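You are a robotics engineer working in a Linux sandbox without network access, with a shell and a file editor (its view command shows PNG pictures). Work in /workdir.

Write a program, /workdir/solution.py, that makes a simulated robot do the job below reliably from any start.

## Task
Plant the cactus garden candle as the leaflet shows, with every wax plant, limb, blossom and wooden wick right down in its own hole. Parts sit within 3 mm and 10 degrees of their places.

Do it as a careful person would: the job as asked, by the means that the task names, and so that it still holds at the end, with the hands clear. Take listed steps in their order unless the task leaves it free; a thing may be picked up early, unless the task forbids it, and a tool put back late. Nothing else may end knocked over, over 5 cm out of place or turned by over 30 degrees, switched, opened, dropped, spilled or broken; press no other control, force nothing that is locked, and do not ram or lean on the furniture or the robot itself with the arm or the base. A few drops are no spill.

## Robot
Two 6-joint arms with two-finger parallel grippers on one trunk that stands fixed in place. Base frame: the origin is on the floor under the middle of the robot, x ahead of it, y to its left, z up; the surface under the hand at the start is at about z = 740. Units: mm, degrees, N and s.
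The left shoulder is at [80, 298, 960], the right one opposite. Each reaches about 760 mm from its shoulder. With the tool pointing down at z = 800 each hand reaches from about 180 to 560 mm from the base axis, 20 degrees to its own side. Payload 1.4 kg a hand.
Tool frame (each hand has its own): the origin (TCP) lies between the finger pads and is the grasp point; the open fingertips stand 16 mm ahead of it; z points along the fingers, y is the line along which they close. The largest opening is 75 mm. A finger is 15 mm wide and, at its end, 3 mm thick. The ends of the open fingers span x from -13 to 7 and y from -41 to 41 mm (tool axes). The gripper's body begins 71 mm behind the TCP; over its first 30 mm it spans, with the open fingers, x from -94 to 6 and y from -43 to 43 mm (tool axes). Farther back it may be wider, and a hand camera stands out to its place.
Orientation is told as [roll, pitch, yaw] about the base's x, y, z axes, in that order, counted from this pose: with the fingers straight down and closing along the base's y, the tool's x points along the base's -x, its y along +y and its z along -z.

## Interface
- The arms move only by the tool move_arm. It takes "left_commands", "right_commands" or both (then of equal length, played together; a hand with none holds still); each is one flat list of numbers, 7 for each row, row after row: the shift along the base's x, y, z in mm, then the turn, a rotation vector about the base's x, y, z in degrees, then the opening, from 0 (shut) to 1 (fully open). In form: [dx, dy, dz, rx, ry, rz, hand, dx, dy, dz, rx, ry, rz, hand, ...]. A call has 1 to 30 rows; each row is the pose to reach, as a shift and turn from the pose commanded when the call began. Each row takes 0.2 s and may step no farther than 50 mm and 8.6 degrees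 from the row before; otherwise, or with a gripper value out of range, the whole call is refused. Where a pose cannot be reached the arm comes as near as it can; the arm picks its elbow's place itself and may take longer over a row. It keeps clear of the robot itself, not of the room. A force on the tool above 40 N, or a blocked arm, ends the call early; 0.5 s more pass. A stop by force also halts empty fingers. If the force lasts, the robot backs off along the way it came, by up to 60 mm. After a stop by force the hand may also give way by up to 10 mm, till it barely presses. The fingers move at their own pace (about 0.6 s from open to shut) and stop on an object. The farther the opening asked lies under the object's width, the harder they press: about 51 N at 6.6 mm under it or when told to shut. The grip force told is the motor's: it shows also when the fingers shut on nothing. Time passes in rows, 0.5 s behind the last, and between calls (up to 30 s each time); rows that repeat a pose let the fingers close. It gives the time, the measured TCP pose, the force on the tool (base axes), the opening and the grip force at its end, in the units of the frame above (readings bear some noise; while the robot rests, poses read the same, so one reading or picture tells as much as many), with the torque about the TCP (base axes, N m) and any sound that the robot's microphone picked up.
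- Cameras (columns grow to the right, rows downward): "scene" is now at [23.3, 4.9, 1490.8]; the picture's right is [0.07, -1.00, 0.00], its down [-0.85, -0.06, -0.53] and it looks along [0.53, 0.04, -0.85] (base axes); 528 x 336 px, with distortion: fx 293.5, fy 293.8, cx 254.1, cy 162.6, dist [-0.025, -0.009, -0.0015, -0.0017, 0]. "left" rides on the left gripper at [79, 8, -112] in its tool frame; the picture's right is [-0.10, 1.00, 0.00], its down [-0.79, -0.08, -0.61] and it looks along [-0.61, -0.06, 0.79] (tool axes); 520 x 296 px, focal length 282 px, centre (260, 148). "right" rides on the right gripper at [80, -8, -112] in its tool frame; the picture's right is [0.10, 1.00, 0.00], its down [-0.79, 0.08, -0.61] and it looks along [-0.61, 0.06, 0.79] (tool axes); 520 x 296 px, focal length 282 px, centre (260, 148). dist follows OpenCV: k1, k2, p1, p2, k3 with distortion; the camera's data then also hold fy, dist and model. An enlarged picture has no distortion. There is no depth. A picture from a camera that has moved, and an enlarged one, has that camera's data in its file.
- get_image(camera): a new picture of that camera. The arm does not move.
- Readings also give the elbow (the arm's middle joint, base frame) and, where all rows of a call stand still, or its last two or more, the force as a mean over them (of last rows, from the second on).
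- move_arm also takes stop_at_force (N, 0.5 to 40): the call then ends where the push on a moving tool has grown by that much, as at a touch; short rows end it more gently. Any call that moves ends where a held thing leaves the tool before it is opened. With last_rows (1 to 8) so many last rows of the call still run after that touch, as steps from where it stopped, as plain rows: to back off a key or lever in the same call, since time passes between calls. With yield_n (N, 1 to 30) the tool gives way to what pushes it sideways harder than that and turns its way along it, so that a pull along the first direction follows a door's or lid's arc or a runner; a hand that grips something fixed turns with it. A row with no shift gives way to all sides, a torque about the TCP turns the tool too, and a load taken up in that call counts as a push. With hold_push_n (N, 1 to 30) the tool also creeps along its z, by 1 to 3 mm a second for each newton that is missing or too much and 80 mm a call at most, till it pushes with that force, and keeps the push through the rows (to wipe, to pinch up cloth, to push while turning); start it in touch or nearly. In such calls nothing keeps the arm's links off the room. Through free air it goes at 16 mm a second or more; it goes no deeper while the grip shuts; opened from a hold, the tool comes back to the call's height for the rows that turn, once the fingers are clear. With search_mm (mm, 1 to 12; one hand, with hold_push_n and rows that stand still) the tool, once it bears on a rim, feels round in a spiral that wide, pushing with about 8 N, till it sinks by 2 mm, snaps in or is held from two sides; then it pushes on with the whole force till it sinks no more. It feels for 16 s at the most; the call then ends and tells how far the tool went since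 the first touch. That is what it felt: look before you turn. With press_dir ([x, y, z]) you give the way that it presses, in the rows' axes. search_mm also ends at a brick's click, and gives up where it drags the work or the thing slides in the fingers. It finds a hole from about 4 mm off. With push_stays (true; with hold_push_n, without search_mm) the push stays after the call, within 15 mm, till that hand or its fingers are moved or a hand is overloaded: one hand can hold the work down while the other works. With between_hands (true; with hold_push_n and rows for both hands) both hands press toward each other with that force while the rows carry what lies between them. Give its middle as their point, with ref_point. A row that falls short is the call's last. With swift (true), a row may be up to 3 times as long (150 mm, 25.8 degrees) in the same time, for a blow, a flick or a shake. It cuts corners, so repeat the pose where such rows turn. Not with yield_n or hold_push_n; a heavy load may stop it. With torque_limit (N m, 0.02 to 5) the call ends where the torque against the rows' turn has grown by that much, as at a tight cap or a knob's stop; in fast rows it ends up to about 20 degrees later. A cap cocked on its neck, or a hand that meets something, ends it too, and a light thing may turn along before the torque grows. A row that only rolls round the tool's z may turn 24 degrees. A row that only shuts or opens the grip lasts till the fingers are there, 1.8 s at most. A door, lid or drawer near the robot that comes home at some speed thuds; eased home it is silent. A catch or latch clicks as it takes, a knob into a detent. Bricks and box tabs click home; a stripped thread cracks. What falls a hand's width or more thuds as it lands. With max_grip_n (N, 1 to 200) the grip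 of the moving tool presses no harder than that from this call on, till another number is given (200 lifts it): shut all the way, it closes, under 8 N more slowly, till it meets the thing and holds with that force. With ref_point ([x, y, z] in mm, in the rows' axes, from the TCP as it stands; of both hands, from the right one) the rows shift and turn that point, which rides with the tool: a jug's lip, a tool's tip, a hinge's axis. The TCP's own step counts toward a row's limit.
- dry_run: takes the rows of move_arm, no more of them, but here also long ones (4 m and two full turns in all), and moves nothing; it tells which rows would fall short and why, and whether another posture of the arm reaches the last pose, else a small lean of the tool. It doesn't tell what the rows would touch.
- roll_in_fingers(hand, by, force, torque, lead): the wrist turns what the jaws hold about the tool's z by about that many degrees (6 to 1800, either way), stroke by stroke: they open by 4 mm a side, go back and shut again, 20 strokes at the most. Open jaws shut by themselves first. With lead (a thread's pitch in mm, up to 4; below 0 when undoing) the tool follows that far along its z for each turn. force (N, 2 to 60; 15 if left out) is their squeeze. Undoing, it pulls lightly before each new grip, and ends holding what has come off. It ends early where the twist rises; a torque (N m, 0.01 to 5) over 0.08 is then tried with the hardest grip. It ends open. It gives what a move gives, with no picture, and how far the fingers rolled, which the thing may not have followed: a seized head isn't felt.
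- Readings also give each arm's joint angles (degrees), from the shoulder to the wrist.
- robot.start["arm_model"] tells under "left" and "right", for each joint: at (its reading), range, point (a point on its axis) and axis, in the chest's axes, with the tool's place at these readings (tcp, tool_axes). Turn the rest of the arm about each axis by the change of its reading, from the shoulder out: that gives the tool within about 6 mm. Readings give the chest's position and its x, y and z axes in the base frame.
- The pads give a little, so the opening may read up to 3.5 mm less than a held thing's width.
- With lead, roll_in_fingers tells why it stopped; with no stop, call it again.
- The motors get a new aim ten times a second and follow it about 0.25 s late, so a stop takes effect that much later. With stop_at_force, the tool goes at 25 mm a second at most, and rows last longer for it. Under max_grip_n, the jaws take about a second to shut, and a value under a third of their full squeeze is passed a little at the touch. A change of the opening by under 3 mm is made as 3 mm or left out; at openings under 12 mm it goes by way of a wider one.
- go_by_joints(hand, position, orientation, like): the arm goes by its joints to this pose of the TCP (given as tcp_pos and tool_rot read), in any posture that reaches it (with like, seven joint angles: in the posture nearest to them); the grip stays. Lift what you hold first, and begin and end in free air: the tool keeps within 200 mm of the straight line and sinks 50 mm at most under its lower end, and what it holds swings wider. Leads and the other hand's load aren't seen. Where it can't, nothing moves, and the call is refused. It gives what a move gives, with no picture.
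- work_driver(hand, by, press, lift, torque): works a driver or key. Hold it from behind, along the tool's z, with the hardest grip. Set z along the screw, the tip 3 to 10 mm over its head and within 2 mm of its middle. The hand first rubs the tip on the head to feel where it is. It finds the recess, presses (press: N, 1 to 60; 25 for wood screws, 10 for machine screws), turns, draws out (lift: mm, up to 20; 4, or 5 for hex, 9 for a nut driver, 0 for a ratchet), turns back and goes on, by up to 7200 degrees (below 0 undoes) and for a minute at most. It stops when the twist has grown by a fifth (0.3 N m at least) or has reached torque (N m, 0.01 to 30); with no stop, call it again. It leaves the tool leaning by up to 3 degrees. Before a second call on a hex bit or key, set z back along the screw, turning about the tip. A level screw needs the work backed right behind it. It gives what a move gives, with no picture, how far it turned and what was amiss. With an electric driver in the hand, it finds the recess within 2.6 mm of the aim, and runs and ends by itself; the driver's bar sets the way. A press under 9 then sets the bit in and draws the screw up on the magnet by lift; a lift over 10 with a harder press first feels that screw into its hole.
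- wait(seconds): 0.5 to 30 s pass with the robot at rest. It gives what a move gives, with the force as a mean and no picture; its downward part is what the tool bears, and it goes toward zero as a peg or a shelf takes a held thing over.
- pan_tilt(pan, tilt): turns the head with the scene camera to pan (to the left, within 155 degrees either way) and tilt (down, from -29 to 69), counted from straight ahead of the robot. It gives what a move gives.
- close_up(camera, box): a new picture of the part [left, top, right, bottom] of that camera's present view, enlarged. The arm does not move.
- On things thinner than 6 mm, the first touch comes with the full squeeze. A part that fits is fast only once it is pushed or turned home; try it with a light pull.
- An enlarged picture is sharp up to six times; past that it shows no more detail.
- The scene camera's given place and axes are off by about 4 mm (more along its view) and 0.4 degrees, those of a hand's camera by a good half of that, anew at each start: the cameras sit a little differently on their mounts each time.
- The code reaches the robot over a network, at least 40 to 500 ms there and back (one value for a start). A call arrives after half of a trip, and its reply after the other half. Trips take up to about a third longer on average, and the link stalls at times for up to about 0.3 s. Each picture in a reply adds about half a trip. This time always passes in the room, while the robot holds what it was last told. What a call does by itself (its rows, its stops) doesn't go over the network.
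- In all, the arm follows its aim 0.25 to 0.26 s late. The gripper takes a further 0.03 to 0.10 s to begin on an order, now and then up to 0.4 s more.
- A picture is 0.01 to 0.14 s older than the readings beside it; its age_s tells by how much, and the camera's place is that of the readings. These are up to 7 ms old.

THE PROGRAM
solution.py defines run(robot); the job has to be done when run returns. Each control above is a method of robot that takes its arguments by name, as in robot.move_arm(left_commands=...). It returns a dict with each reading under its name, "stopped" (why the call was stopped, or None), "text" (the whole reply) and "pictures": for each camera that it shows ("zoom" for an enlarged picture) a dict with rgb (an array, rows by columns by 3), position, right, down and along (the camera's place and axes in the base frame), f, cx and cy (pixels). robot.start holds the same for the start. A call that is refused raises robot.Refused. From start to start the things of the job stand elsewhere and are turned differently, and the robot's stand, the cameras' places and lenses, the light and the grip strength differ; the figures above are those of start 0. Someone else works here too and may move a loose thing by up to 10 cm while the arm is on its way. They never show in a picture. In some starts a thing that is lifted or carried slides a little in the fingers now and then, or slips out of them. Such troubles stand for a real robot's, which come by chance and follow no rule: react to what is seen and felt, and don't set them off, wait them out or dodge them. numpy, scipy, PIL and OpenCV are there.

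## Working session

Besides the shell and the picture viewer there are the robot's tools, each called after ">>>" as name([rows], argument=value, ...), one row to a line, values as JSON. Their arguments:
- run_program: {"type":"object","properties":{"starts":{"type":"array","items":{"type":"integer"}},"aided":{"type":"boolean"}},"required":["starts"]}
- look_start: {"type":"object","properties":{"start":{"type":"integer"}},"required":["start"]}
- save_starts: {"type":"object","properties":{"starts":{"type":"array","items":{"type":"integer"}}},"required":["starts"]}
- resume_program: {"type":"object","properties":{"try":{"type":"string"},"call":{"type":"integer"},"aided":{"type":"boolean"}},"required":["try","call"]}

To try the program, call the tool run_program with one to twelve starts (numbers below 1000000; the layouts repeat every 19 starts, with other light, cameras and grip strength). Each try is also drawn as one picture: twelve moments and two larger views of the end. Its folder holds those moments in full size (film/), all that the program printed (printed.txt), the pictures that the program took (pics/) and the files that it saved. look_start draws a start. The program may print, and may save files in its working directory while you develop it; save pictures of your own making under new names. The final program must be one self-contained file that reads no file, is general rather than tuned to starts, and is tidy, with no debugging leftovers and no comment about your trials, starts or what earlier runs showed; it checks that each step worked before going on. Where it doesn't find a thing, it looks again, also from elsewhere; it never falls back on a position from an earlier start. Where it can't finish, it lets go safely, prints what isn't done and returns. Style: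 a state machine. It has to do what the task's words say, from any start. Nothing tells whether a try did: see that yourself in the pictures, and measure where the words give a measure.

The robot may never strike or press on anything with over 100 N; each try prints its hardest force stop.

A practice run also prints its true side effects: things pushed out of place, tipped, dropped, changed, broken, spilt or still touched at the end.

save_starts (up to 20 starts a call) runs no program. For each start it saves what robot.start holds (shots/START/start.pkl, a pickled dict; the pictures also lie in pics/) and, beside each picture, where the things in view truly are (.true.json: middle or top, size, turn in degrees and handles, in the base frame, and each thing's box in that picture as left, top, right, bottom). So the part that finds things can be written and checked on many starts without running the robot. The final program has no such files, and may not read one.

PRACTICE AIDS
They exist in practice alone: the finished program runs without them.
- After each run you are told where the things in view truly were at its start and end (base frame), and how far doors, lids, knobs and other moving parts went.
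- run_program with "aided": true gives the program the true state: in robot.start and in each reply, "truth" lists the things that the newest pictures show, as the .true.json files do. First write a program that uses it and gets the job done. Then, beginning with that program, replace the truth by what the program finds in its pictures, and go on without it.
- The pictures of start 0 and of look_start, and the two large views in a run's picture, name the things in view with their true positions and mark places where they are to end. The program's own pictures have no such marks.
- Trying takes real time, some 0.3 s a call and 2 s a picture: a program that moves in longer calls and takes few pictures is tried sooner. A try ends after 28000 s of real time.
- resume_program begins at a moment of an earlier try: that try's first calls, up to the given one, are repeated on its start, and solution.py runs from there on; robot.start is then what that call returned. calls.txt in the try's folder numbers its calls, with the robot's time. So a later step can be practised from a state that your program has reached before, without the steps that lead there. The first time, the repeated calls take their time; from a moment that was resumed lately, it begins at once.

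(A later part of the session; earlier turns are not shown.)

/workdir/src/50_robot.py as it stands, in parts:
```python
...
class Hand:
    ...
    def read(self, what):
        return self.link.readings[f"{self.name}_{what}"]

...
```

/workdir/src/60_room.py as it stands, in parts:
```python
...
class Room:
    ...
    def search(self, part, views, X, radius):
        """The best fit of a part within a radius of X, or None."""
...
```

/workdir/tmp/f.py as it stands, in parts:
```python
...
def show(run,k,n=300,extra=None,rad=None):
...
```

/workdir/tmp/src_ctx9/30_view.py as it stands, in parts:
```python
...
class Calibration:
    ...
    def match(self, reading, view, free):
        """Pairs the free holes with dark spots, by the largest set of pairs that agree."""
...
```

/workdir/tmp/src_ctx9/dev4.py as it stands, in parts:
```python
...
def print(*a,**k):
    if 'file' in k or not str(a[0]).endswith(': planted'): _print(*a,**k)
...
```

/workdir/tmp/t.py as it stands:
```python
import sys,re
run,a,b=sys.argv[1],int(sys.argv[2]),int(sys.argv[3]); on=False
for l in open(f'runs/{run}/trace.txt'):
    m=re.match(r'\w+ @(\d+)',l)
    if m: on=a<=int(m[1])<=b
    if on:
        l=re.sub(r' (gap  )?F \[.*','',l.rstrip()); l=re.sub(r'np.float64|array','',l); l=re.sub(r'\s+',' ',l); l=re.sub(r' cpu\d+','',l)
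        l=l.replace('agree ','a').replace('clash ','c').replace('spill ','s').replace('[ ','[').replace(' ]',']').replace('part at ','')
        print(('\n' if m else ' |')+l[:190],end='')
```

```bash
cd /workdir; python3 tmp/t.py 035_start54 455 530; echo; python3 tmp/t.py 035_start46 1435 1480; echo; python3 tmp/t.py 035_start49 1030 1060; echo; python3 tmp/t.py 035_start49 1575 1640
```

```text
choose @459 t578
pick @459 t578 brown wick right cost 1.6 lean 45 w 12 at [-150. -350. 763.] tilt 0 | r creep [-1.1 -0.2 0.1] | refit#21 brown wick True a0.32 c0.00 s0.00 moved [-0.1 0.1 -0.] [0.4 -0. -0.1] r(0.4)[0. -0.] | r creep [-0.7 0. 0.2] | closed right 11.0 25.3
check_hold @468 t598 | refit#22 brown wick True a0.22 c0.00 s0.00 moved [0.1 0.1 0.5] [0.2 0.1 0.] r(0.4)[0. 0.]
plan_on @470 t598
line_up @470 t598 cost 1.1 lean 45 to [2. 55. 783.] | anchor right 6.8 | r creep [0.1 0.7 1.6] | refit#23 brown wick True a0.43 c0.00 s0.00 moved [0.5 0.1 0.2] [-0.3 -0.2 4.4] l(0.5)[0.1 0.] r(0.4)[0.1 -0.1] l(0.5)[-0. 0.1]
insert @482 t612 | TROUBLE the right arm does not reach there
recover @482 t612
check_hold @483 t616 | refit#24 brown wick True a0.46 c0.00 s0.00 moved [0. -0.1 -0.2] [-0.3 -0.2 0.4] l(0.4)[-0.1 -0.] r(0.4)[-0. 0.]
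plan_on @485 t616
line_up @485 t616 cost 4.0 lean 45 to [2. 55. 783.] | anchor right 11.6 | TROUBLE the right arm does not reach there
recover @489 t620
check_hold @491 t624 | refit#25 brown wick True a0.45 c0.00 s0.00 moved [0.5 0.2 0.2] [0.5 0.5 0.4] l(0.5)[0. 0.] r(0.4)[0. -0.]
plan_on @494 t624
line_up @494 t624 cost 3.9 lean 45 to [2. 55. 783.] | anchor right 12.1 | TROUBLE the right arm does not reach there
recover @498 t628
check_hold @499 t629 | refit#26 brown wick True a0.44 c0.00 s0.00 moved [0.1 0. 0.] [-0. -0. -0.4] l(0.5)[-0. -0.] r(0.4)[0. 0.]
plan_on @502 t629
line_up @502 t629 cost 3.9 lean 45 to [2. 55. 783.] | anchor right 12.7 | TROUBLE the right arm does not reach there
recover @506 t634
check_hold @507 t635 | refit#27 brown wick True a0.44 c0.00 s0.00 moved [0.2 -0. -0.1] [-0. -0. 0.1] l(0.5)[0. 0.] r(0.4)[0. -0.]
plan_on @510 t635
line_up @510 t635 cost 0.0 lean 45 to [-150. -350. 763.] | r creep [1.6 0.3 1.4] | refit#28 brown wick True a0.34 c0.00 s0.00 moved [-0.9 -0.1 0.5] [-0.2 0. -3.3] l(0.5)[-0. 0.2] r(0.4)[0. -0.1] l(0.5)[-0. 0.1]
insert @524 t652 | r creep [-0.2 -0.2 -0.1] | press 0.8 2.5 [0.1 -0.1 8.8] | press 0.8 4 [0.1 -0.1 9.2] | press 1.0 5.5 [0.9 -0.1 9.] | press 1.5 0 [0.8 0.1 0.7] | press 0.5 0 [1.1 0.3 0.8] | refit#29 brown wick True a0.18 c0.00 s0.00 moved [-0.4 0.5 -0.2] [0.1 0.3 -0.] l(0.5)[-0. 0.] r(1.0)[0.2 -0.]

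check_hold @1441 t2354 | refit#130 orange blossom True a0.46 c0.00 s0.00 moved [-0.2 0.2 0.2] [0.7 -0.8 0.5] r(0.4)[0. 0.]
plan_on @1443 t2354
line_up @1443 t2354 cost 2.0 lean 21 to [-32. 20. 811.] | r creep [-0.7 -0.6 -2.5] | refit#131 teal small barrel True a0.73 c0.00 s0.00 moved [0.2 0.1 -0.] [-0.3 0.9 0.2] l(2.0)[-0.2 1.2] r(2.0)[0.3 1.2] s(1.0)[-0.3 -1.1] | refit#132 teal small barrel True a0.75 c0.00 s0.00 moved [0. 0. -0.] [-0.3 0.4 -0.3] l(0.4)[0. 0.1] r(0.4)[-0. -0.1] s(0.4)[0. -0.1] l(2.0)[-0.1 0.1] | refit#133 orange blossom True a0.29 c0.00 s0.00 moved [-1.6 -0.8 1.8] [-0.3 -1.5 0.3] l(0.3)[0.1 0.] r(0.3)[-0. -0.2] s(0.3)[0. 0.] l(0.3)[-0. 0.2]
insert @1459 t2378 | TROUBLE the right arm does not reach there
recover @1459 t2378
check_hold @1460 t2382 | refit#134 orange blossom True a0.24 c0.00 s0.00 moved [0.2 0. -0.] [-0.5 1. 0.] l(0.3)[-0.1 0.1] r(0.3)[-0. -0.1] s(1.0)[-0.2 -0.2]
plan_on @1463 t2382
hand_over @1463 t2382 cost 18.5 w 22 | l creep [-0.4 1.3 1.4] | refit#135 orange blossom True a0.08 c0.00 s0.00 moved [-0.5 0.4 1.2] [-0.1 0.2 1.5] l(2.0)[1.2 -0.7] r(2.0)[-0.2 0.6] s(1.0)[-0.3 -0.2] | l creep [-0.4 -1.3 1.1] | l creep [0.8 -0.5 -0.6] | closed left 20.7 17.6
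check_hold @1480 t2418 | refit#136 orange blossom True a0.11 c0.00 s0.00 moved [-0.3 -0.6 -0.6] [-1.7 0.5 1.1] l(1.2)[0. -0.4] r(1.2)[-0.4 0.1] s(1.0)[-0.3 -0.]

take_stock @1030 t1547
choose @1038 t1560
pick @1038 t1560 lime small pad left cost 11.1 lean 1 w 10 at [-55. 275. 763.] tilt 1 | l creep [1.1 0.7 1.9] | refit#79 lime small pad True a0.74 c0.00 s0.00 moved [-0. -0.1 -0.3] [-0.6 1.3 0.3] l(0.4)[-0.1 -0.1] s(1.0)[-0.5 0.1] | l creep [1.8 1.2 2.4] | l creep [-0.3 -0.3 -1.2] | closed left 9.0 32.6
check_hold @1049 t1593 | refit#80 lime small pad True a0.08 c0.00 s0.00 moved [-1.1 1.4 0.8] [2.7 3.2 2.9] l(0.4)[-0. 0.]
plan_on @1051 t1593
line_up @1051 t1593 cost 14.2 lean 1 to [-55. 275. 763.] | TROUBLE the left arm does not reach there
recover @1053 t1601
check_hold @1054 t1603 | refit#81 lime small pad False a0.02 c0.00 s0.00 moved [-0.4 -0. -0.6] [0.8 0.4 0.4] l(0.4)[-0.1 0.] | refit#82 lime small pad True a0.24 c0.00 s0.03 moved [-2.2 -0.1 -0.5] [3.2 1.6 -5.] l(0.4)[0.5 -0.1] r(0.5)[0.7 0.6]

choose @1579 t2490
pick @1579 t2490 lime small pad left cost 10.0 lean 61 w 24 at [-55. 275. 763.] tilt 0 | l creep [1.3 -0.5 2.2] | refit#149 lime small pad True a0.71 c0.00 s0.00 moved [0. 0.7 -0.4] [0.2 -2.5 -0.6] l(2.0)[-1. -1.2] s(1.0)[-0.6 1.2] | l creep [-0.6 0.9 0.3] | closed left 20.9 16.3 | !! stopped in row 11 (left hand): the held thing left the tool; the commanded pose is now the measured one [] | anchor left 0.0 | TROUBLE the left arm did not get through: stopped in row 11 (left hand): the held thing left the tool; the commanded pose is now the measured one
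recover @1591 t2515
take_stock @1592 t2516 | identify lime [-46. 288. 761.] [('lime small pad', ([-55.7, 275.1, 762.8]), ([0.03, 0.04, 1.]), (1.03))]
choose @1615 t2539
pick @1615 t2539 lime small pad left cost 8.5 lean 60 w 24 at [-56. 275. 763.] tilt 3 | l creep [-0.6 -0.3 1.1] | refit#150 lime small pad True a0.52 c0.00 s0.00 moved [0.1 0.5 -0.1] [-2.6 0.8 0.3] l(2.0)[-0.5 -0.9] r(0.6)[0. 0.4] s(1.0)[-1.2 1.7] | l creep [1.6 -0.4 1.5] | l creep [-0.8 0.8 -0.3] | closed left 22.3 16.6
check_hold @1627 t2567 | refit#151 lime small pad True a0.42 c0.00 s0.00 moved [0.3 0.7 0.5] [1.6 -2.6 -1.1] l(1.0)[-0. 0.1]
plan_on @1629 t2567
line_up @1629 t2567 cost 4.3 lean 62 to [30. -80. 835.] | TROUBLE the left arm does not reach there
recover @1633 t2579
check_hold @1634 t2581 | refit#152 lime small pad True a0.13 c0.02 s0.00 moved [-3.4 5.3 0.3] [6.8 0.8 -1.2] l(2.0)[1.9 0.5]
plan_on @1636 t2581
line_up @1636 t2581 cost 1.8 lean 61 to [30. -80. 835.] | l creep [2.2 0.9 6.5] | refit#153 lime large pad True a0.61 c0.00 s0.00 moved [-0.1 0. -0.] [-0.1 -0.7 -2.3] l(2.0)[-2.1 -0.] r(0.5)[0.7 0.2] | refit#154 lime large pad True a0.61 c0.00 s0.00 moved [-0.1 0. -0.] [0.1 0.3 -0.3] l(0.5)[-0. 0.1] r(0.4)[0.2 0.1] r(0.5)[0.2 -0.] | refit#155 lime small pad True a0.15 c0.00 s0.00 moved [-3.9 -0.7 -0.4] [2.4 12.3 3.9] l(0.4)[-0. 0.] r(0.3)[-0.2 -0.2] r(0.4)[0.2 0.2]
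```

```bash
cd /workdir; for r in 42 45 46 49 52 55; do grep -B3 -A4 "not seen before" runs/035_start$r/trace.txt | grep -v "creep\|^recover\|^take_stock\|^choose\|TROUBLE\|^--" | sed -E "s/np.float64|array|cpu[0-9]+//g; s/ +/ /g; s/^/$r/" | cut -c1-190; done
```

```text
42pick @858 t1146 white pale rosette right cost 2.5 lean 60 w 31 at [157. 7. 796.] tilt 0
42 refit#57 white pale rosette False agree 0.04 clash 0.06 spill 0.00 moved [ 2.6 -5.7 0.8] [ 0.3 0.2 -0.1] r(2.0)[0. 0.] s(1.0)[ 2.6 -1.7]
42 identify white [157. 7. 802.] []
42 identify white [-76. 43. 761.] []
45pick @388 t530 green trunk left cost 0.5 lean 20 w 25 at [-12. 207. 755.] tilt 30
45 refit#11 green trunk False agree 0.19 clash 0.20 spill 0.07 moved [15.1 8.4 -1.2] [ 7.7 -12.9 19.8] l(0.4)[0. 0.6] s(1.0)[-4.1 -1.3]
45 identify green [ 8. 208. 790.] [('green trunk', ([ -5.9, 219.6, 771.9]), ([ 0.97, 0.19, -0.15]), (0.86))]
46 anchor left 8.4
46 refit#2 green large barrel True agree 0.35 clash 0.02 spill 0.01 moved [-0.6 7.9 1.4] [ -8.4 1. -12.4] l(0.4)[ 0. -0.] r(0.4)[ 0.1 -0.5] s(1.0)[-0.1 0.6]
46check_hold @268 t369 
46 refit#3 green large barrel True agree 0.37 clash 0.02 spill 0.00 moved [-0.1 0.1 0.3] [-2.3 5. -1.3] l(0.3)[ 0.1 -0. ] r(0.4)[ 0.2 -0.1] s(1.0)[-0. 0.7]
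46plan_on @272 t369 
46pick @1351 t2200 pink blossom left cost 2.2 lean 30 w 22 at [-90. 365. 757.] tilt 0
46 refit#121 pink blossom False agree 0.00 clash 0.31 spill 0.00 moved [ 7. -8.1 4.9] [-5. -5.7 2.2] l(0.4)[-1.2 1.1] s(1.0)[-4.4 -1. ]
46 identify pink [-90. 276. 761.] [('pink blossom', ([-88.9, 277.5, 759.4]), ([-0.14, -0.99, -0.02]), (0.97))]
49pick @639 t949 purple leafy rosette right cost 1.7 lean 45 w 31 at [-214. -362. 757.] tilt 0
49 refit#36 purple leafy rosette False agree 0.00 clash 0.73 spill 0.00 moved [0.1 1.1 1.6] [ 3.1 1.6 -3.8] r(2.0)[0.7 9.7]
49 identify purple [-177. -308. 761.] [('purple leafy rosette', ([-176.3, -308.5, 766.5]), ([-0.01, -0. , -1. ]), (1.24))]
52pick @845 t1057 white pale rosette left cost 1.8 lean 45 w 31 at [-138. -55. 757.] tilt 0
52 refit#59 white pale rosette False agree 0.00 clash 0.00 spill 0.00 moved [0. 0. 0.] [0. 0. 0.] l(2.0)[0. 0.]
52 identify white [-138. -55. 763.] [('white pale rosette', ([-138.2, -56.2, 757.1]), ([-0., 0., 1.]), (1.03))]
55pick @246 t288 green large barrel left cost 0.7 lean 4 w 50 at [ 30. 220. 758.] tilt 30
55 refit#0 green large barrel False agree 0.36 clash 0.18 spill 0.01 moved [-1.6 3.9 -1.5] [13. 8.1 -1.6] l(2.0)[ 3.4 -3.7] r(1.1)[1.2 2.9]
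55 identify green [ 29. 228. 771.] [('green large barrel', ([ 29.6, 219.9, 758.6]), ([-0.09, 0.5 , 0.86]), (0.87))]
55pick @274 t328 green large barrel left cost 1.4 lean 3 w 50 at [ 30. 220. 759.] tilt 30
55 refit#1 green large barrel False agree 0.25 clash 0.21 spill 0.03 moved [ 0.8 -0.2 -2. ] [2.9 5.7 2.3] l(2.0)[ 3. -4.4]
55 identify green [ 28. 228. 772.] [('green large barrel', ([ 29.9, 220.2, 757.3]), ([-0.08, 0.48, 0.87]), (0.65))]
```

```bash
cd /workdir; export OMP_NUM_THREADS=1; grep -n "white" runs/035_start42/trace.txt | cut -c1-190 | head -20; python3 - <<'E'
import sys; sys.argv=['']
exec(open('tmp/f.py').read().split("if __name__")[0])
ims=show('035_start42',57,rad=45)+show('035_start52',59,rad=35)+show('035_start55',0,rad=50)+show('035_start55',1,rad=50)
cv2.imwrite('tmp/o.png',np.vstack([np.hstack(ims[:3]),np.hstack(ims[3:6])]))
E
```

```text
18:   identify white [ 57. -15. 795.] [('white pale rosette', array([157. ,   6.6, 796.3]), array([-0.,  0.,  1.]), np.float64(0.24))]
294:pick @858 t1146 cpu105 white pale rosette right cost 2.5 lean 60 w 31 at [157.   7. 796.] tilt 0
296:   refit#57 white pale rosette False agree 0.04 clash 0.06 spill 0.00 moved [ 2.6 -5.7  0.8] [ 0.3  0.2 -0.1] r(2.0)[0. 0.] s(1.0)[ 2.6 -1.7]
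300:   identify white [157.   7. 802.] []
301:   identify white [-76.  43. 761.] []
302:   identify white [-31. 141. 761.] []
303:   identify white [  99. -241.  761.] [('white pale rosette', array([ 104.2, -243.7,  749. ]), array([-0., -0.,  1.]), np.float64(1.01))]
305:pick @922 t1217 cpu111 white pale rosette right cost 3.8 lean 30 w 31 at [ 104. -244.  749.] tilt 0
307:   refit#58 white pale rosette True agree 0.65 clash 0.00 spill 0.00 moved [ 0.9 -0.8  0.3] [-0.1 -0.2 -0.1] l(0.6)[ 0.2 -0.2] r(2.0)[0.1 1.6] s(1.0)[0.4 0.4]
311:   refit#59 white pale rosette True agree 0.48 clash 0.00 spill 0.01 moved [ 0.5  1.2 -0.2] [-0.1  0.2  0. ] r(1.0)[-0.5  0.7] s(1.0)[-1.   0.7]
315:   refit#60 white pale rosette True agree 0.23 clash 0.00 spill 0.00 moved [-0.3 -2.3 -0.7] [-4.2  0.6 -0.8] l(0.4)[ 0.3 -0.1] r(0.4)[-0.   0.5] l(0.4)[ 0.4 -0.6]
322:   refit#61 white pale rosette True agree 0.13 clash 0.00 spill 0.00 moved [-0.1  0.4  1. ] [-0.  0. -0.] l(0.4)[0. 0.] r(1.0)[0.1 0.3]
324:   refit#62 white pale rosette True agree 0.46 clash 0.00 spill 0.00 moved [-0.   0.2  0.1] [-0.1  0.1 -0. ] l(0.4)[0. 0.] r(1.0)[0.7 0.1] s(1.0)[-0.4 -0.2]
539:   refit#131 white pale rosette True agree 0.77 clash 0.01 spill 0.02 moved [-0.2 -0.3  1.5] [ 0. -0. -0.] l(0.8)[-0.8  0.7] r(0.4)[0.2 0. ]
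```

View /workdir/tmp/o.png

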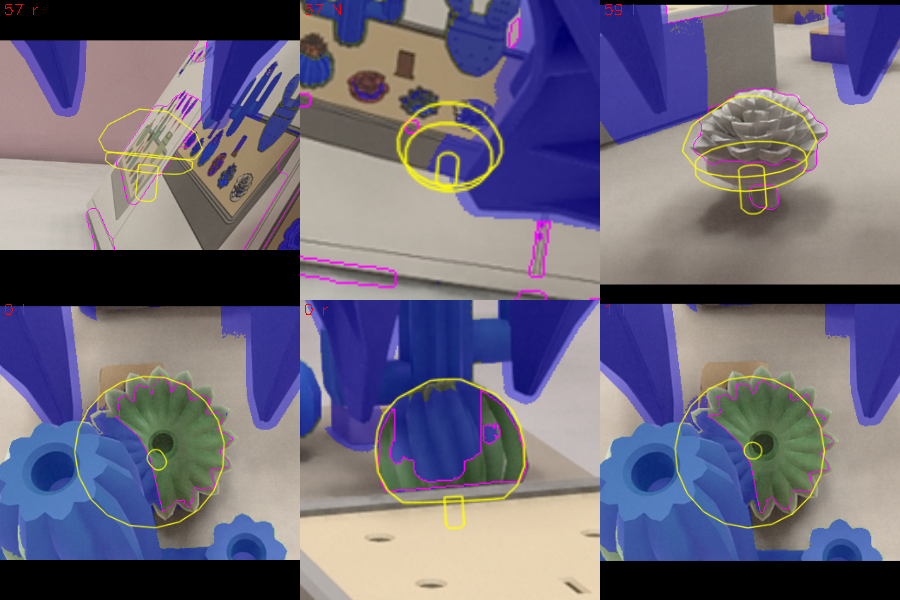

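```bash
cd /workdir; python3 - <<'E'
import glob,re,numpy as np
M=[]
for f in sorted(glob.glob('runs/03[15]*/trace.txt')):
    for l in open(f):
        m=re.search(r"identify.*\('(.*?)', array\(\[(.*?)\]\), array\(\[(.*?)\]\), np.float64\((.*?)\)",l)
        if m:
            M.append(float(m[4]))
            if M[-1]<0.55: print(f[5:16],m[1],re.sub(r'\s+','',m[2]),re.sub(r'\s+','',m[3]),m[4])
print(len(M),np.histogram(M,[0,.3,.4,.5,.6,.7,.8,2])[0])
E
```

```text
031_start22 white pale rosette 131.2,70.8,748. 0.,-0.,1. 0.27
031_start25 lime small pad 43.6,-33.1,801.4 0.54,0.21,0.82 0.25
035_start38 lime small pad 25.9,-81.9,841.3 0.31,0.62,0.72 0.23
035_start40 yellow blossom 30.,5.,869.3 -0.,-0.,1. 0.47
035_start42 white pale rosette 157.,6.6,796.3 -0.,0.,1. 0.24
035_start54 yellow blossom 52.,95.6,790.7 0.,-0.,1. 0.3
035_start54 yellow blossom 52.1,95.8,790.7 -0.,0.,1. 0.31
035_start54 yellow blossom 51.2,98.6,791. 0.,-0.,1. 0.32
035_start55 yellow blossom 29.9,4.5,869.7 -0.,0.,1. 0.44
376 [  4   3   2   0   9  24 334]
```

```bash
cd /workdir; python3 - <<'E'
import glob,re,numpy as np,collections
np.set_printoptions(precision=1,suppress=True)
M=collections.defaultdict(list)
for f in sorted(glob.glob('runs/035*/trace.txt')):
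    st=None
    for l in open(f):
        m=re.match(r'(\w+) @',l)
        if m: st=m[1]
        m=re.search(r"refit#\d+ (.*?) (True|False) agree (\S+) clash (\S+).*moved \[(.*?)\] \[(.*?)\]",l)
        if m and st in('release','inspect') and m[2]=='True': M[m[1]].append([float(m[3]),*map(float,m[5].split()),*map(float,m[6].split())])
for k,v in M.items():
    v=np.array(v); print('%-22s'%k,len(v),'agree min %.2f'%v[:,0].min(),'z mean %.1f sd %.1f max %.1f'%(v[:,3].mean(),v[:,3].std(),abs(v[:,3]).max()),'tilt max',abs(v[:,4:]).max(0))
E
```

```text
green large barrel     21 agree min 0.44 z mean 0.2 sd 0.6 max 1.3 tilt max [3.2 2.3 1.1]
green trunk            22 agree min 0.49 z mean 0.6 sd 0.4 max 1.4 tilt max [1.2 1.3 4.5]
lime large pad         22 agree min 0.57 z mean -0.3 sd 0.6 max 1.5 tilt max [1.3 4.4 3.3]
brown wick             43 agree min 0.35 z mean -0.4 sd 0.5 max 1.8 tilt max [0.8 2.1 5.6]
teal small barrel      21 agree min 0.51 z mean -0.0 sd 0.4 max 1.1 tilt max [1.7 2.3 0.9]
purple leafy rosette   22 agree min 0.24 z mean 0.7 sd 0.4 max 1.3 tilt max [1.8 1.7 0.6]
green plump rosette    21 agree min 0.59 z mean 0.5 sd 0.4 max 1.2 tilt max [1.7 2.5 1. ]
red rose               22 agree min 0.60 z mean 0.1 sd 0.5 max 1.5 tilt max [2.8 2.1 0.6]
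blue plump rosette     21 agree min 0.45 z mean 0.0 sd 0.6 max 1.2 tilt max [1.7 2.  1.3]
white pale rosette     22 agree min 0.44 z mean 0.8 sd 0.8 max 2.8 tilt max [0.2 0.2 0. ]
green arm              43 agree min 0.08 z mean 0.5 sd 0.4 max 1.8 tilt max [3.9 3.9 0.5]
lime small pad         61 agree min 0.06 z mean 0.2 sd 1.0 max 4.7 tilt max [8.3 9.4 6.3]
yellow blossom         25 agree min 0.40 z mean 1.0 sd 1.5 max 4.3 tilt max [5.8 7.6 0.4]
pink blossom           23 agree min 0.20 z mean 0.4 sd 0.9 max 2.4 tilt max [4.7 8.3 0.3]
orange blossom         21 agree min 0.26 z mean -0.0 sd 0.9 max 2.2 tilt max [5.6 4.7 0.4]
```

```bash
cd /workdir; export OMP_NUM_THREADS=1; python3 tmp/f.py 035_start54 157 158 159 160
```

```text
(no output)
```

View /workdir/tmp/o.png

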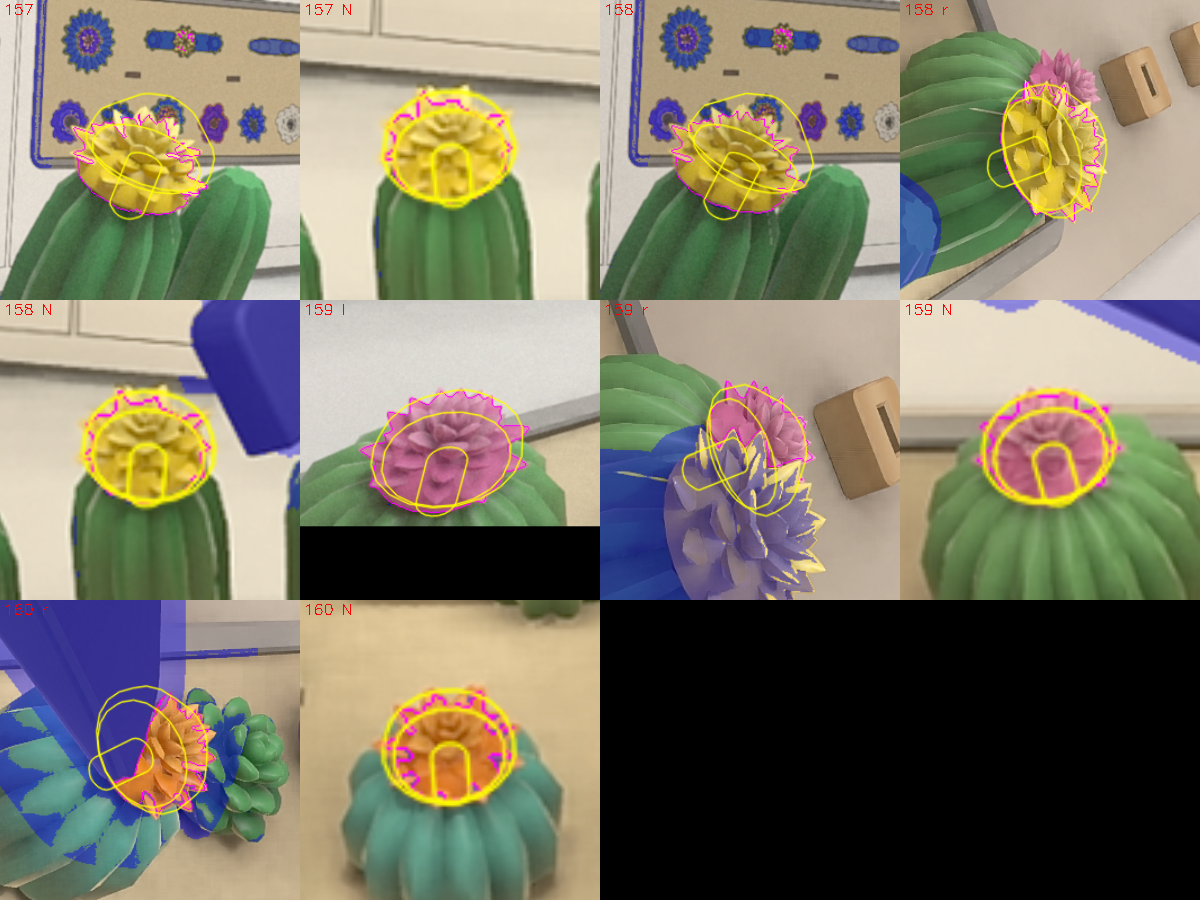

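```bash
cd /workdir; export OMP_NUM_THREADS=1; python3 - <<'E'
import sys; sys.argv=['']
exec(open('tmp/f.py').read().split("if __name__")[0])
TINT=False
ims=show('035_start38',98,rad=34)+show('035_start38',100,rad=34)+show('035_start38',119,rad=34)
cv2.imwrite('tmp/o.png',np.vstack([np.hstack(ims[:4]),np.hstack(ims[4:8])]))
E
```

```text
(no output)
```

View /workdir/tmp/o.png

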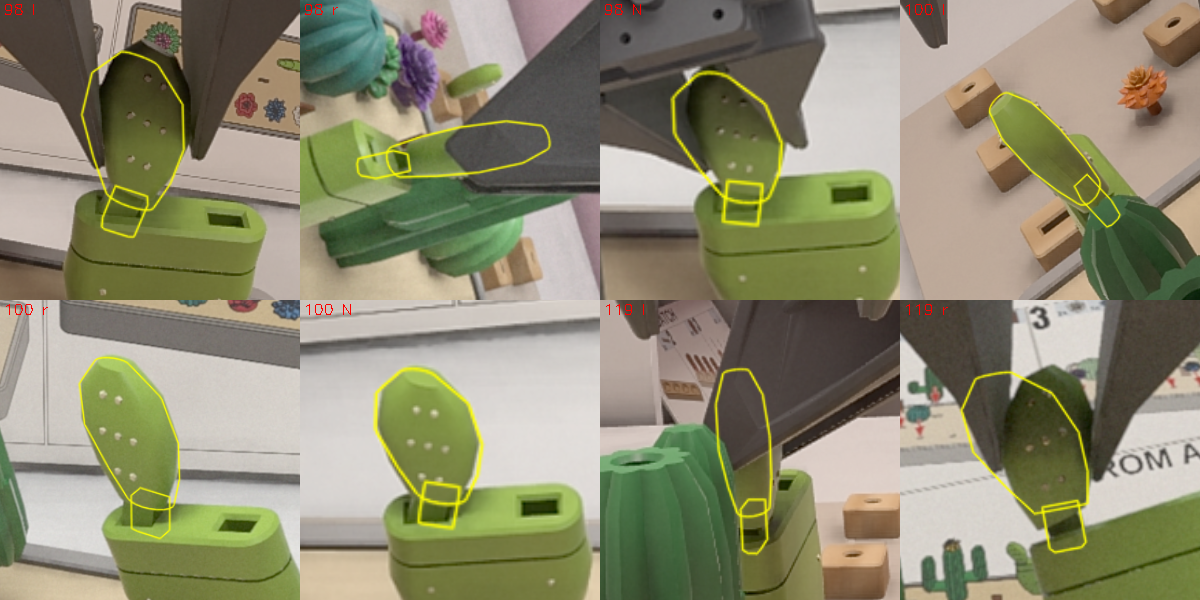

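```bash
cd /workdir && wc -l src/*.py && cat build.sh && cat tmp/e.py && cp -r src tmp/src_ctx10 && cat src/80_job.py
```

```text
    14 src/00_head.py
   128 src/10_kin.py
    21 src/20_board.py
   107 src/25_shapes.py
    36 src/26_gripper.py
   142 src/28_terrain.py
   229 src/30_view.py
   393 src/35_fit.py
   402 src/50_robot.py
   337 src/60_room.py
    92 src/65_grasps.py
   236 src/70_plan.py
    41 src/75_goals.py
   282 src/80_job.py
    45 src/dev1.py
    33 src/dev2.py
    51 src/dev3.py
   116 src/dev4.py
     5 src/head.py
   119 src/kin.py
  2829 total
cd /workdir; cat src/[0-9]*.py "$@" > solution.py
def STOP(job,name): return job.troubles>14


GRIP_FORCE = 20.0
ATTEMPTS, PATIENCE = 12, 80
# Pushes in newtons and sways in millimetres with which a peg finds its hole, and then goes down in it.
SEEKING = (1.5, 0), (0.8, 2.5), (0.8, 4), (1.0, 5.5)
SINKING = (1.5, 0), (1.5, 2), (2.5, 3)


def peg_length(part):
    return -SOLIDS[part.kind][0].corners[:, 2].min()


class Job:
    """The state machine. Each state is a method that gives the next one.

    A part goes pick, check_hold, plan_on, (hand_over,) line_up, insert, release; set_down ends a hold that
    leads nowhere. take_stock and choose come between the parts, and recover follows on every Trouble.
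    """

    def __init__(self, robot):
        self.room, self.goals = Room(robot), leaflet_goals()
        self.goal, self.part, self.way, self.grasp = None, None, None, None
        self.ready, self.inspected = False, False
        self.plans, self.misses, self.troubles = 0, 0, 0

    def run(self):
        state = self.get_ready
        while state and self.troubles < PATIENCE + 4:
            try:
                state = state()
            except (Trouble, self.room.link.robot.Refused, ValueError, cv2.error) as trouble:
                print(f"{self.part or 'Getting ready'}: {trouble}")
                self.troubles += 1 if self.ready else PATIENCE // 4
                state = self.recover
        for goal in self.goals:
            if not goal.part:
                print(f"Not done: the {goal.name} is not planted.")

    # -- states
    def get_ready(self):
        for hand in self.room.hands:
            hand.grip(FULL_OPENING)
            hand.travel([PARKING[hand.name]])
        self.room.find_board()
        for hand in self.room.hands:
            self.room.calibrate(hand)
            self.room.go(hand, PARKING[hand.name])
        self.ready = True
        return self.take_stock

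    def take_stock(self):
        self.room.park()
        self.room.audit()
        self.room.survey()
        for goal in self.goals:
            if goal.part and not goal.holds(goal.part.pose, 6, 20):
                goal.part = None
            if not goal.part:
                goal.part = next((part for part in self.candidates(goal) if goal.holds(part.pose, 2, 7)), None)
        return self.choose

    def choose(self):
        waiting = [goal for goal in self.goals if not goal.part and goal.ready() and goal.failures < ATTEMPTS]
        if self.troubles >= PATIENCE or self.inspected and not waiting:
            return None
        if not waiting:
            return self.inspect
        self.goal = min(waiting, key=lambda goal: (goal.step, goal.failures // 3))
        for plan in (Planner.from_rest, Planner.rescue):
            ways = [(plan(self.planner(part)), part) for part in self.candidates(self.goal)]
            self.way, self.part = min(ways, key=lambda entry: entry[0].cost, default=(Way(), None))
            if self.way.hand:
                return self.pick
        self.goal.failures += 3
        for part in self.candidates(self.goal):
            part.doubtful = True
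        return self.take_stock

    def pick(self):
        self.plans, self.misses, self.inspected = 0, 0, False
        self.seize(self.way.hand, self.way.grasp, self.way.width)
        self.way.hand.withdraw(self.room.terrain())
        return self.check_hold

    def check_hold(self):
        hand = self.holder()
        if not any(self.refit_held(self.room.observe(self.part.points(), self.part, movers), shift, turn)
                   for movers, shift, turn in (([], 3, 7), ([hand.other], 5, 20))):
            raise Trouble("it is not seen in the fingers")
        return self.plan_on

    def plan_on(self):
        hand, planner, self.way = self.holder(), self.planner(self.part), Way()
        self.plans += 1
        if self.plans < 8 and self.misses < 4:
            self.way = planner.from_hand(hand, self.grasp)
        if not self.way.hand:
            self.goal.failures += 1
            self.way = planner.to_stand(hand) if self.plans < 12 else Way()
        if not self.way.hand:
            return self.set_down
        return self.hand_over if self.way.target is None else self.line_up

    def hand_over(self):
        giver = self.holder()
        self.room.go(giver, self.way.meeting)
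        self.seize(giver.other, self.way.next_grasp, self.way.next_width)
        self.let_go(giver)
        return self.check_hold

    def line_up(self):
        hand, planned = self.holder(), self.holder().hold
        self.room.go(hand, hand.solve(self.tool_over(LIFT))[0])
        hand.creep(self.tool_over(peg_length(self.part) + 9), 6 * UP, fresh=True)
        views = []
        for _ in range(4):
            views += self.look_at_seat([hand.other], views)
            self.find_seat(views)
            if sum(view.hand is hand.other and view.slack < 1 for view in views) > 1:
                break
        if not self.refit_held(views, 3, 7, pegs=True):
            raise Trouble("it is not seen over its hole")
        if same_place(self.part.kind, hand.hold, planned, 6, 8):
            return self.insert
        hand.withdraw(self.room.terrain())
        return self.plan_on

    def insert(self):
        hand, seat, peg = self.holder(), self.way.target, peg_length(self.part)
        for _ in range(3):
            if np.linalg.norm(hand.creep(self.tool_over(peg + 3), 6 * UP)[:2]) < 0.9:
                break
        hand.creep_on(self.tool_over(peg - 2))
        for force, sway in SEEKING[self.part.kind == "wick":]:
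            hand.press(self.tool_over(np.clip(self.height(), peg - 2, peg)), seat[:3, 3], force, sway)
            if self.height() < peg - 3:
                break
        for force, sway in SINKING if self.height() < peg - 1.5 else ():
            hand.press(self.tool_over(0), seat[:3, 3], force, sway)
            if self.height() < 1.6:
                break
        hand.press(self.tool_over(max(self.height(), 0)), seat[:3, 3], 0.5)
        if -3 < self.height() < 4.5:
            any(self.refit_held(self.look_at_seat(movers), 2, 5) for movers in ([], [hand.other]))
        if not -3 < self.height() < 4.5 or not same_place(self.part.kind, self.part.pose, seat, 7, 15):
            hand.glide((peg + 6 - self.height()) * UP)
            raise Trouble("it has not gone into its hole")
        return self.release

    def release(self):
        self.let_go(self.holder())
        if not self.room.sits(self.part, self.way.target):
            raise Trouble("it is not seen to sit in its hole")
        if self.goal.holds(self.part.pose, 3, 10):
            self.goal.part = self.part
            print(f"{self.part}: planted")
        else:
            self.goal.failures += 0.5
        return self.take_stock

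    def set_down(self):
        hand = self.holder()
        self.way = self.planner(self.part).laying(hand)
        self.room.go(hand, hand.solve(self.tool_over(LIFT))[0])
        hand.creep(self.tool_over(6), 6 * UP, fresh=True)
        hand.creep_on(self.tool_over(-1))
        self.let_go(hand)
        self.part.doubtful = True
        return self.take_stock

    def inspect(self):
        self.inspected = True
        self.room.observe(np.array([0, 0, WAX + 20]) + CROSS * [50, 110, 20], None, self.room.hands, 30)
        for goal in self.goals:
            if goal.part and not self.room.sits(goal.part, goal.part.pose):
                goal.part, goal.failures = None, goal.failures + 1
        return self.take_stock

    def recover(self):
        if not self.ready:
            return self.get_ready if self.troubles < PATIENCE else None
        if self.goal:
            self.goal.failures += 1
        self.misses += 1
        self.room.link.call("wait", seconds=1.0)
        for hand in self.room.hands:
            if hand.part and (hand.other.part or hand.read("finger_gap") < hand.width / 2 - 1.5):
                hand.lose()
        for hand in sorted(self.room.hands, key=lambda hand: hand.part is not None):
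            if hand.room(hand.joints()[None], self.room.terrain())[0] < 2:
                hand.withdraw(self.room.terrain()) if hand.part else self.let_go(hand)
        if not self.holder():
            return self.take_stock
        return self.check_hold if self.misses < 7 and self.troubles < PATIENCE else self.set_down

    # -- what the states share
    def holder(self):
        return next((hand for hand in self.room.hands if hand.part), None)

    def candidates(self, goal):
        return [part for part in self.room.lying() if str(part) == goal.name and all(other.part is not part for other in self.goals)]

    def planner(self, part):
        return Planner(self.room, part, self.goal.poses(part.kind), int(self.goal.failures))

    def tool_over(self, height):
        return shifted(self.way.target, height * UP) @ inverse(self.holder().hold)

    def height(self):
        return self.part.pose[2, 3] - self.way.target[2, 3]

    def look_at_seat(self, movers, before=()):
        points = np.vstack([self.part.points(), apply(self.way.target, np.repeat(CROSS * [25, 25, 0], 4, axis=0))])
        peg = apply(self.part.pose, [(0, 0, -depth) for depth in (3, 5, 7, 9)])
        mouth = apply(self.way.target, 4 * CROSS[[0, 1, 3, 4]] + UP)
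        return self.room.observe(points, self.part, movers, 18, np.vstack([peg, mouth]), before)

    def find_seat(self, views):
        """Mends the views by the hole, or the views and the seat by the part that it is on."""
        X = self.way.target[:3, 3]
        if not self.goal.carrier or not self.goal.holds(self.way.target, 3, 10):
            for view in views:
                if view.slack > 0.7:
                    miss = find_hole(view, PEGS[self.part.kind], self.way.target, self.part.body())
                    if miss is not None:
                        view.mend(miss, 0.4)
        else:
            carrier = self.goal.carrier.part
            before = carrier.pose
            carrier.doubtful = not self.room.refit(carrier, views, 0.3, np.array([1, 1, 2]), about=frame(p=before[:3, 3]))
            if carrier.doubtful:
                self.misses += 1
                raise Trouble(f"the {carrier} is not seen")
            self.way.target = shifted(self.way.target, apply(carrier.pose @ inverse(before), X) - X)

    def refit_held(self, views, shift, turn, pegs=False):
        hand = self.holder()
        about = frame(hand.tool()[:3, :3], apply(hand.tool(), [0, 0, 8]))
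        slack = min([view.slack for view in views if view.hand is hand], default=2.0)
        return self.room.refit(self.part, views, np.array([shift, slack + 0.5, shift]), np.array([0.6, 1, 0.6]) * turn,
                               2 * shift, about, pegs)

    def seize(self, hand, grasp, width):
        """Closes a hand on the part, unless that is not seen where it was thought to be."""
        room, part, before = self.room, self.part, self.part.pose
        hand.grip(opened(width, TAKING))
        room.go(hand, hand.solve(backed(part.pose @ grasp, STANDOFF))[0])
        tool = part.pose @ grasp
        start = -10 * tool[:3, 2]
        hand.creep(backed(tool, STANDOFF - 10), start, fresh=True)
        views = room.observe(part.points(), part)
        found = self.refit_held(views, 2, 5) if hand.other.part else room.refit(part, views, np.array([1.5, 1.5, 0.8]), 4)
        if not found or not same_place(part.kind, part.pose, before, 7, 12):
            hand.glide(start)
            part.doubtful = not hand.other.part
            raise Trouble("it is not seen before the fingers")
        tool = frame(tool[:3, :3], (part.pose @ grasp)[:3, 3])
        for _ in range(3):
            if np.linalg.norm(hand.creep(tool, start)) < 1.5:
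                break
        hand.grip(0, max_grip_n=GRIP_FORCE)
        hand.width = width
        if not 0.6 * width - 2 < hand.read("finger_gap") < width + 2.5:
            self.let_go(hand)
            part.doubtful = not hand.other.part
            raise Trouble("the fingers have not closed on it")
        self.grasp = inverse(part.pose) @ tool
        hand.part, hand.hold = part, inverse(self.grasp)
        hand.carry()

    def let_go(self, hand):
        """Opens a hand as far as there is room, and draws it back along its fingers."""
        openings = np.maximum(opened(hand.width, np.array([LEAVING, 5.5, 8, 11, 15])), hand.opening)
        clear = hand.room(np.array([hand.joints()] * len(openings)), self.room.terrain(), 0, openings) > 0
        hand.part = None
        hand.grip(openings[max(np.argmin(np.append(clear, False)) - 1, 0)])
        hand.glide(-STANDOFF * hand.tool()[:3, 2])


def run(robot):
    Job(robot).run()
```

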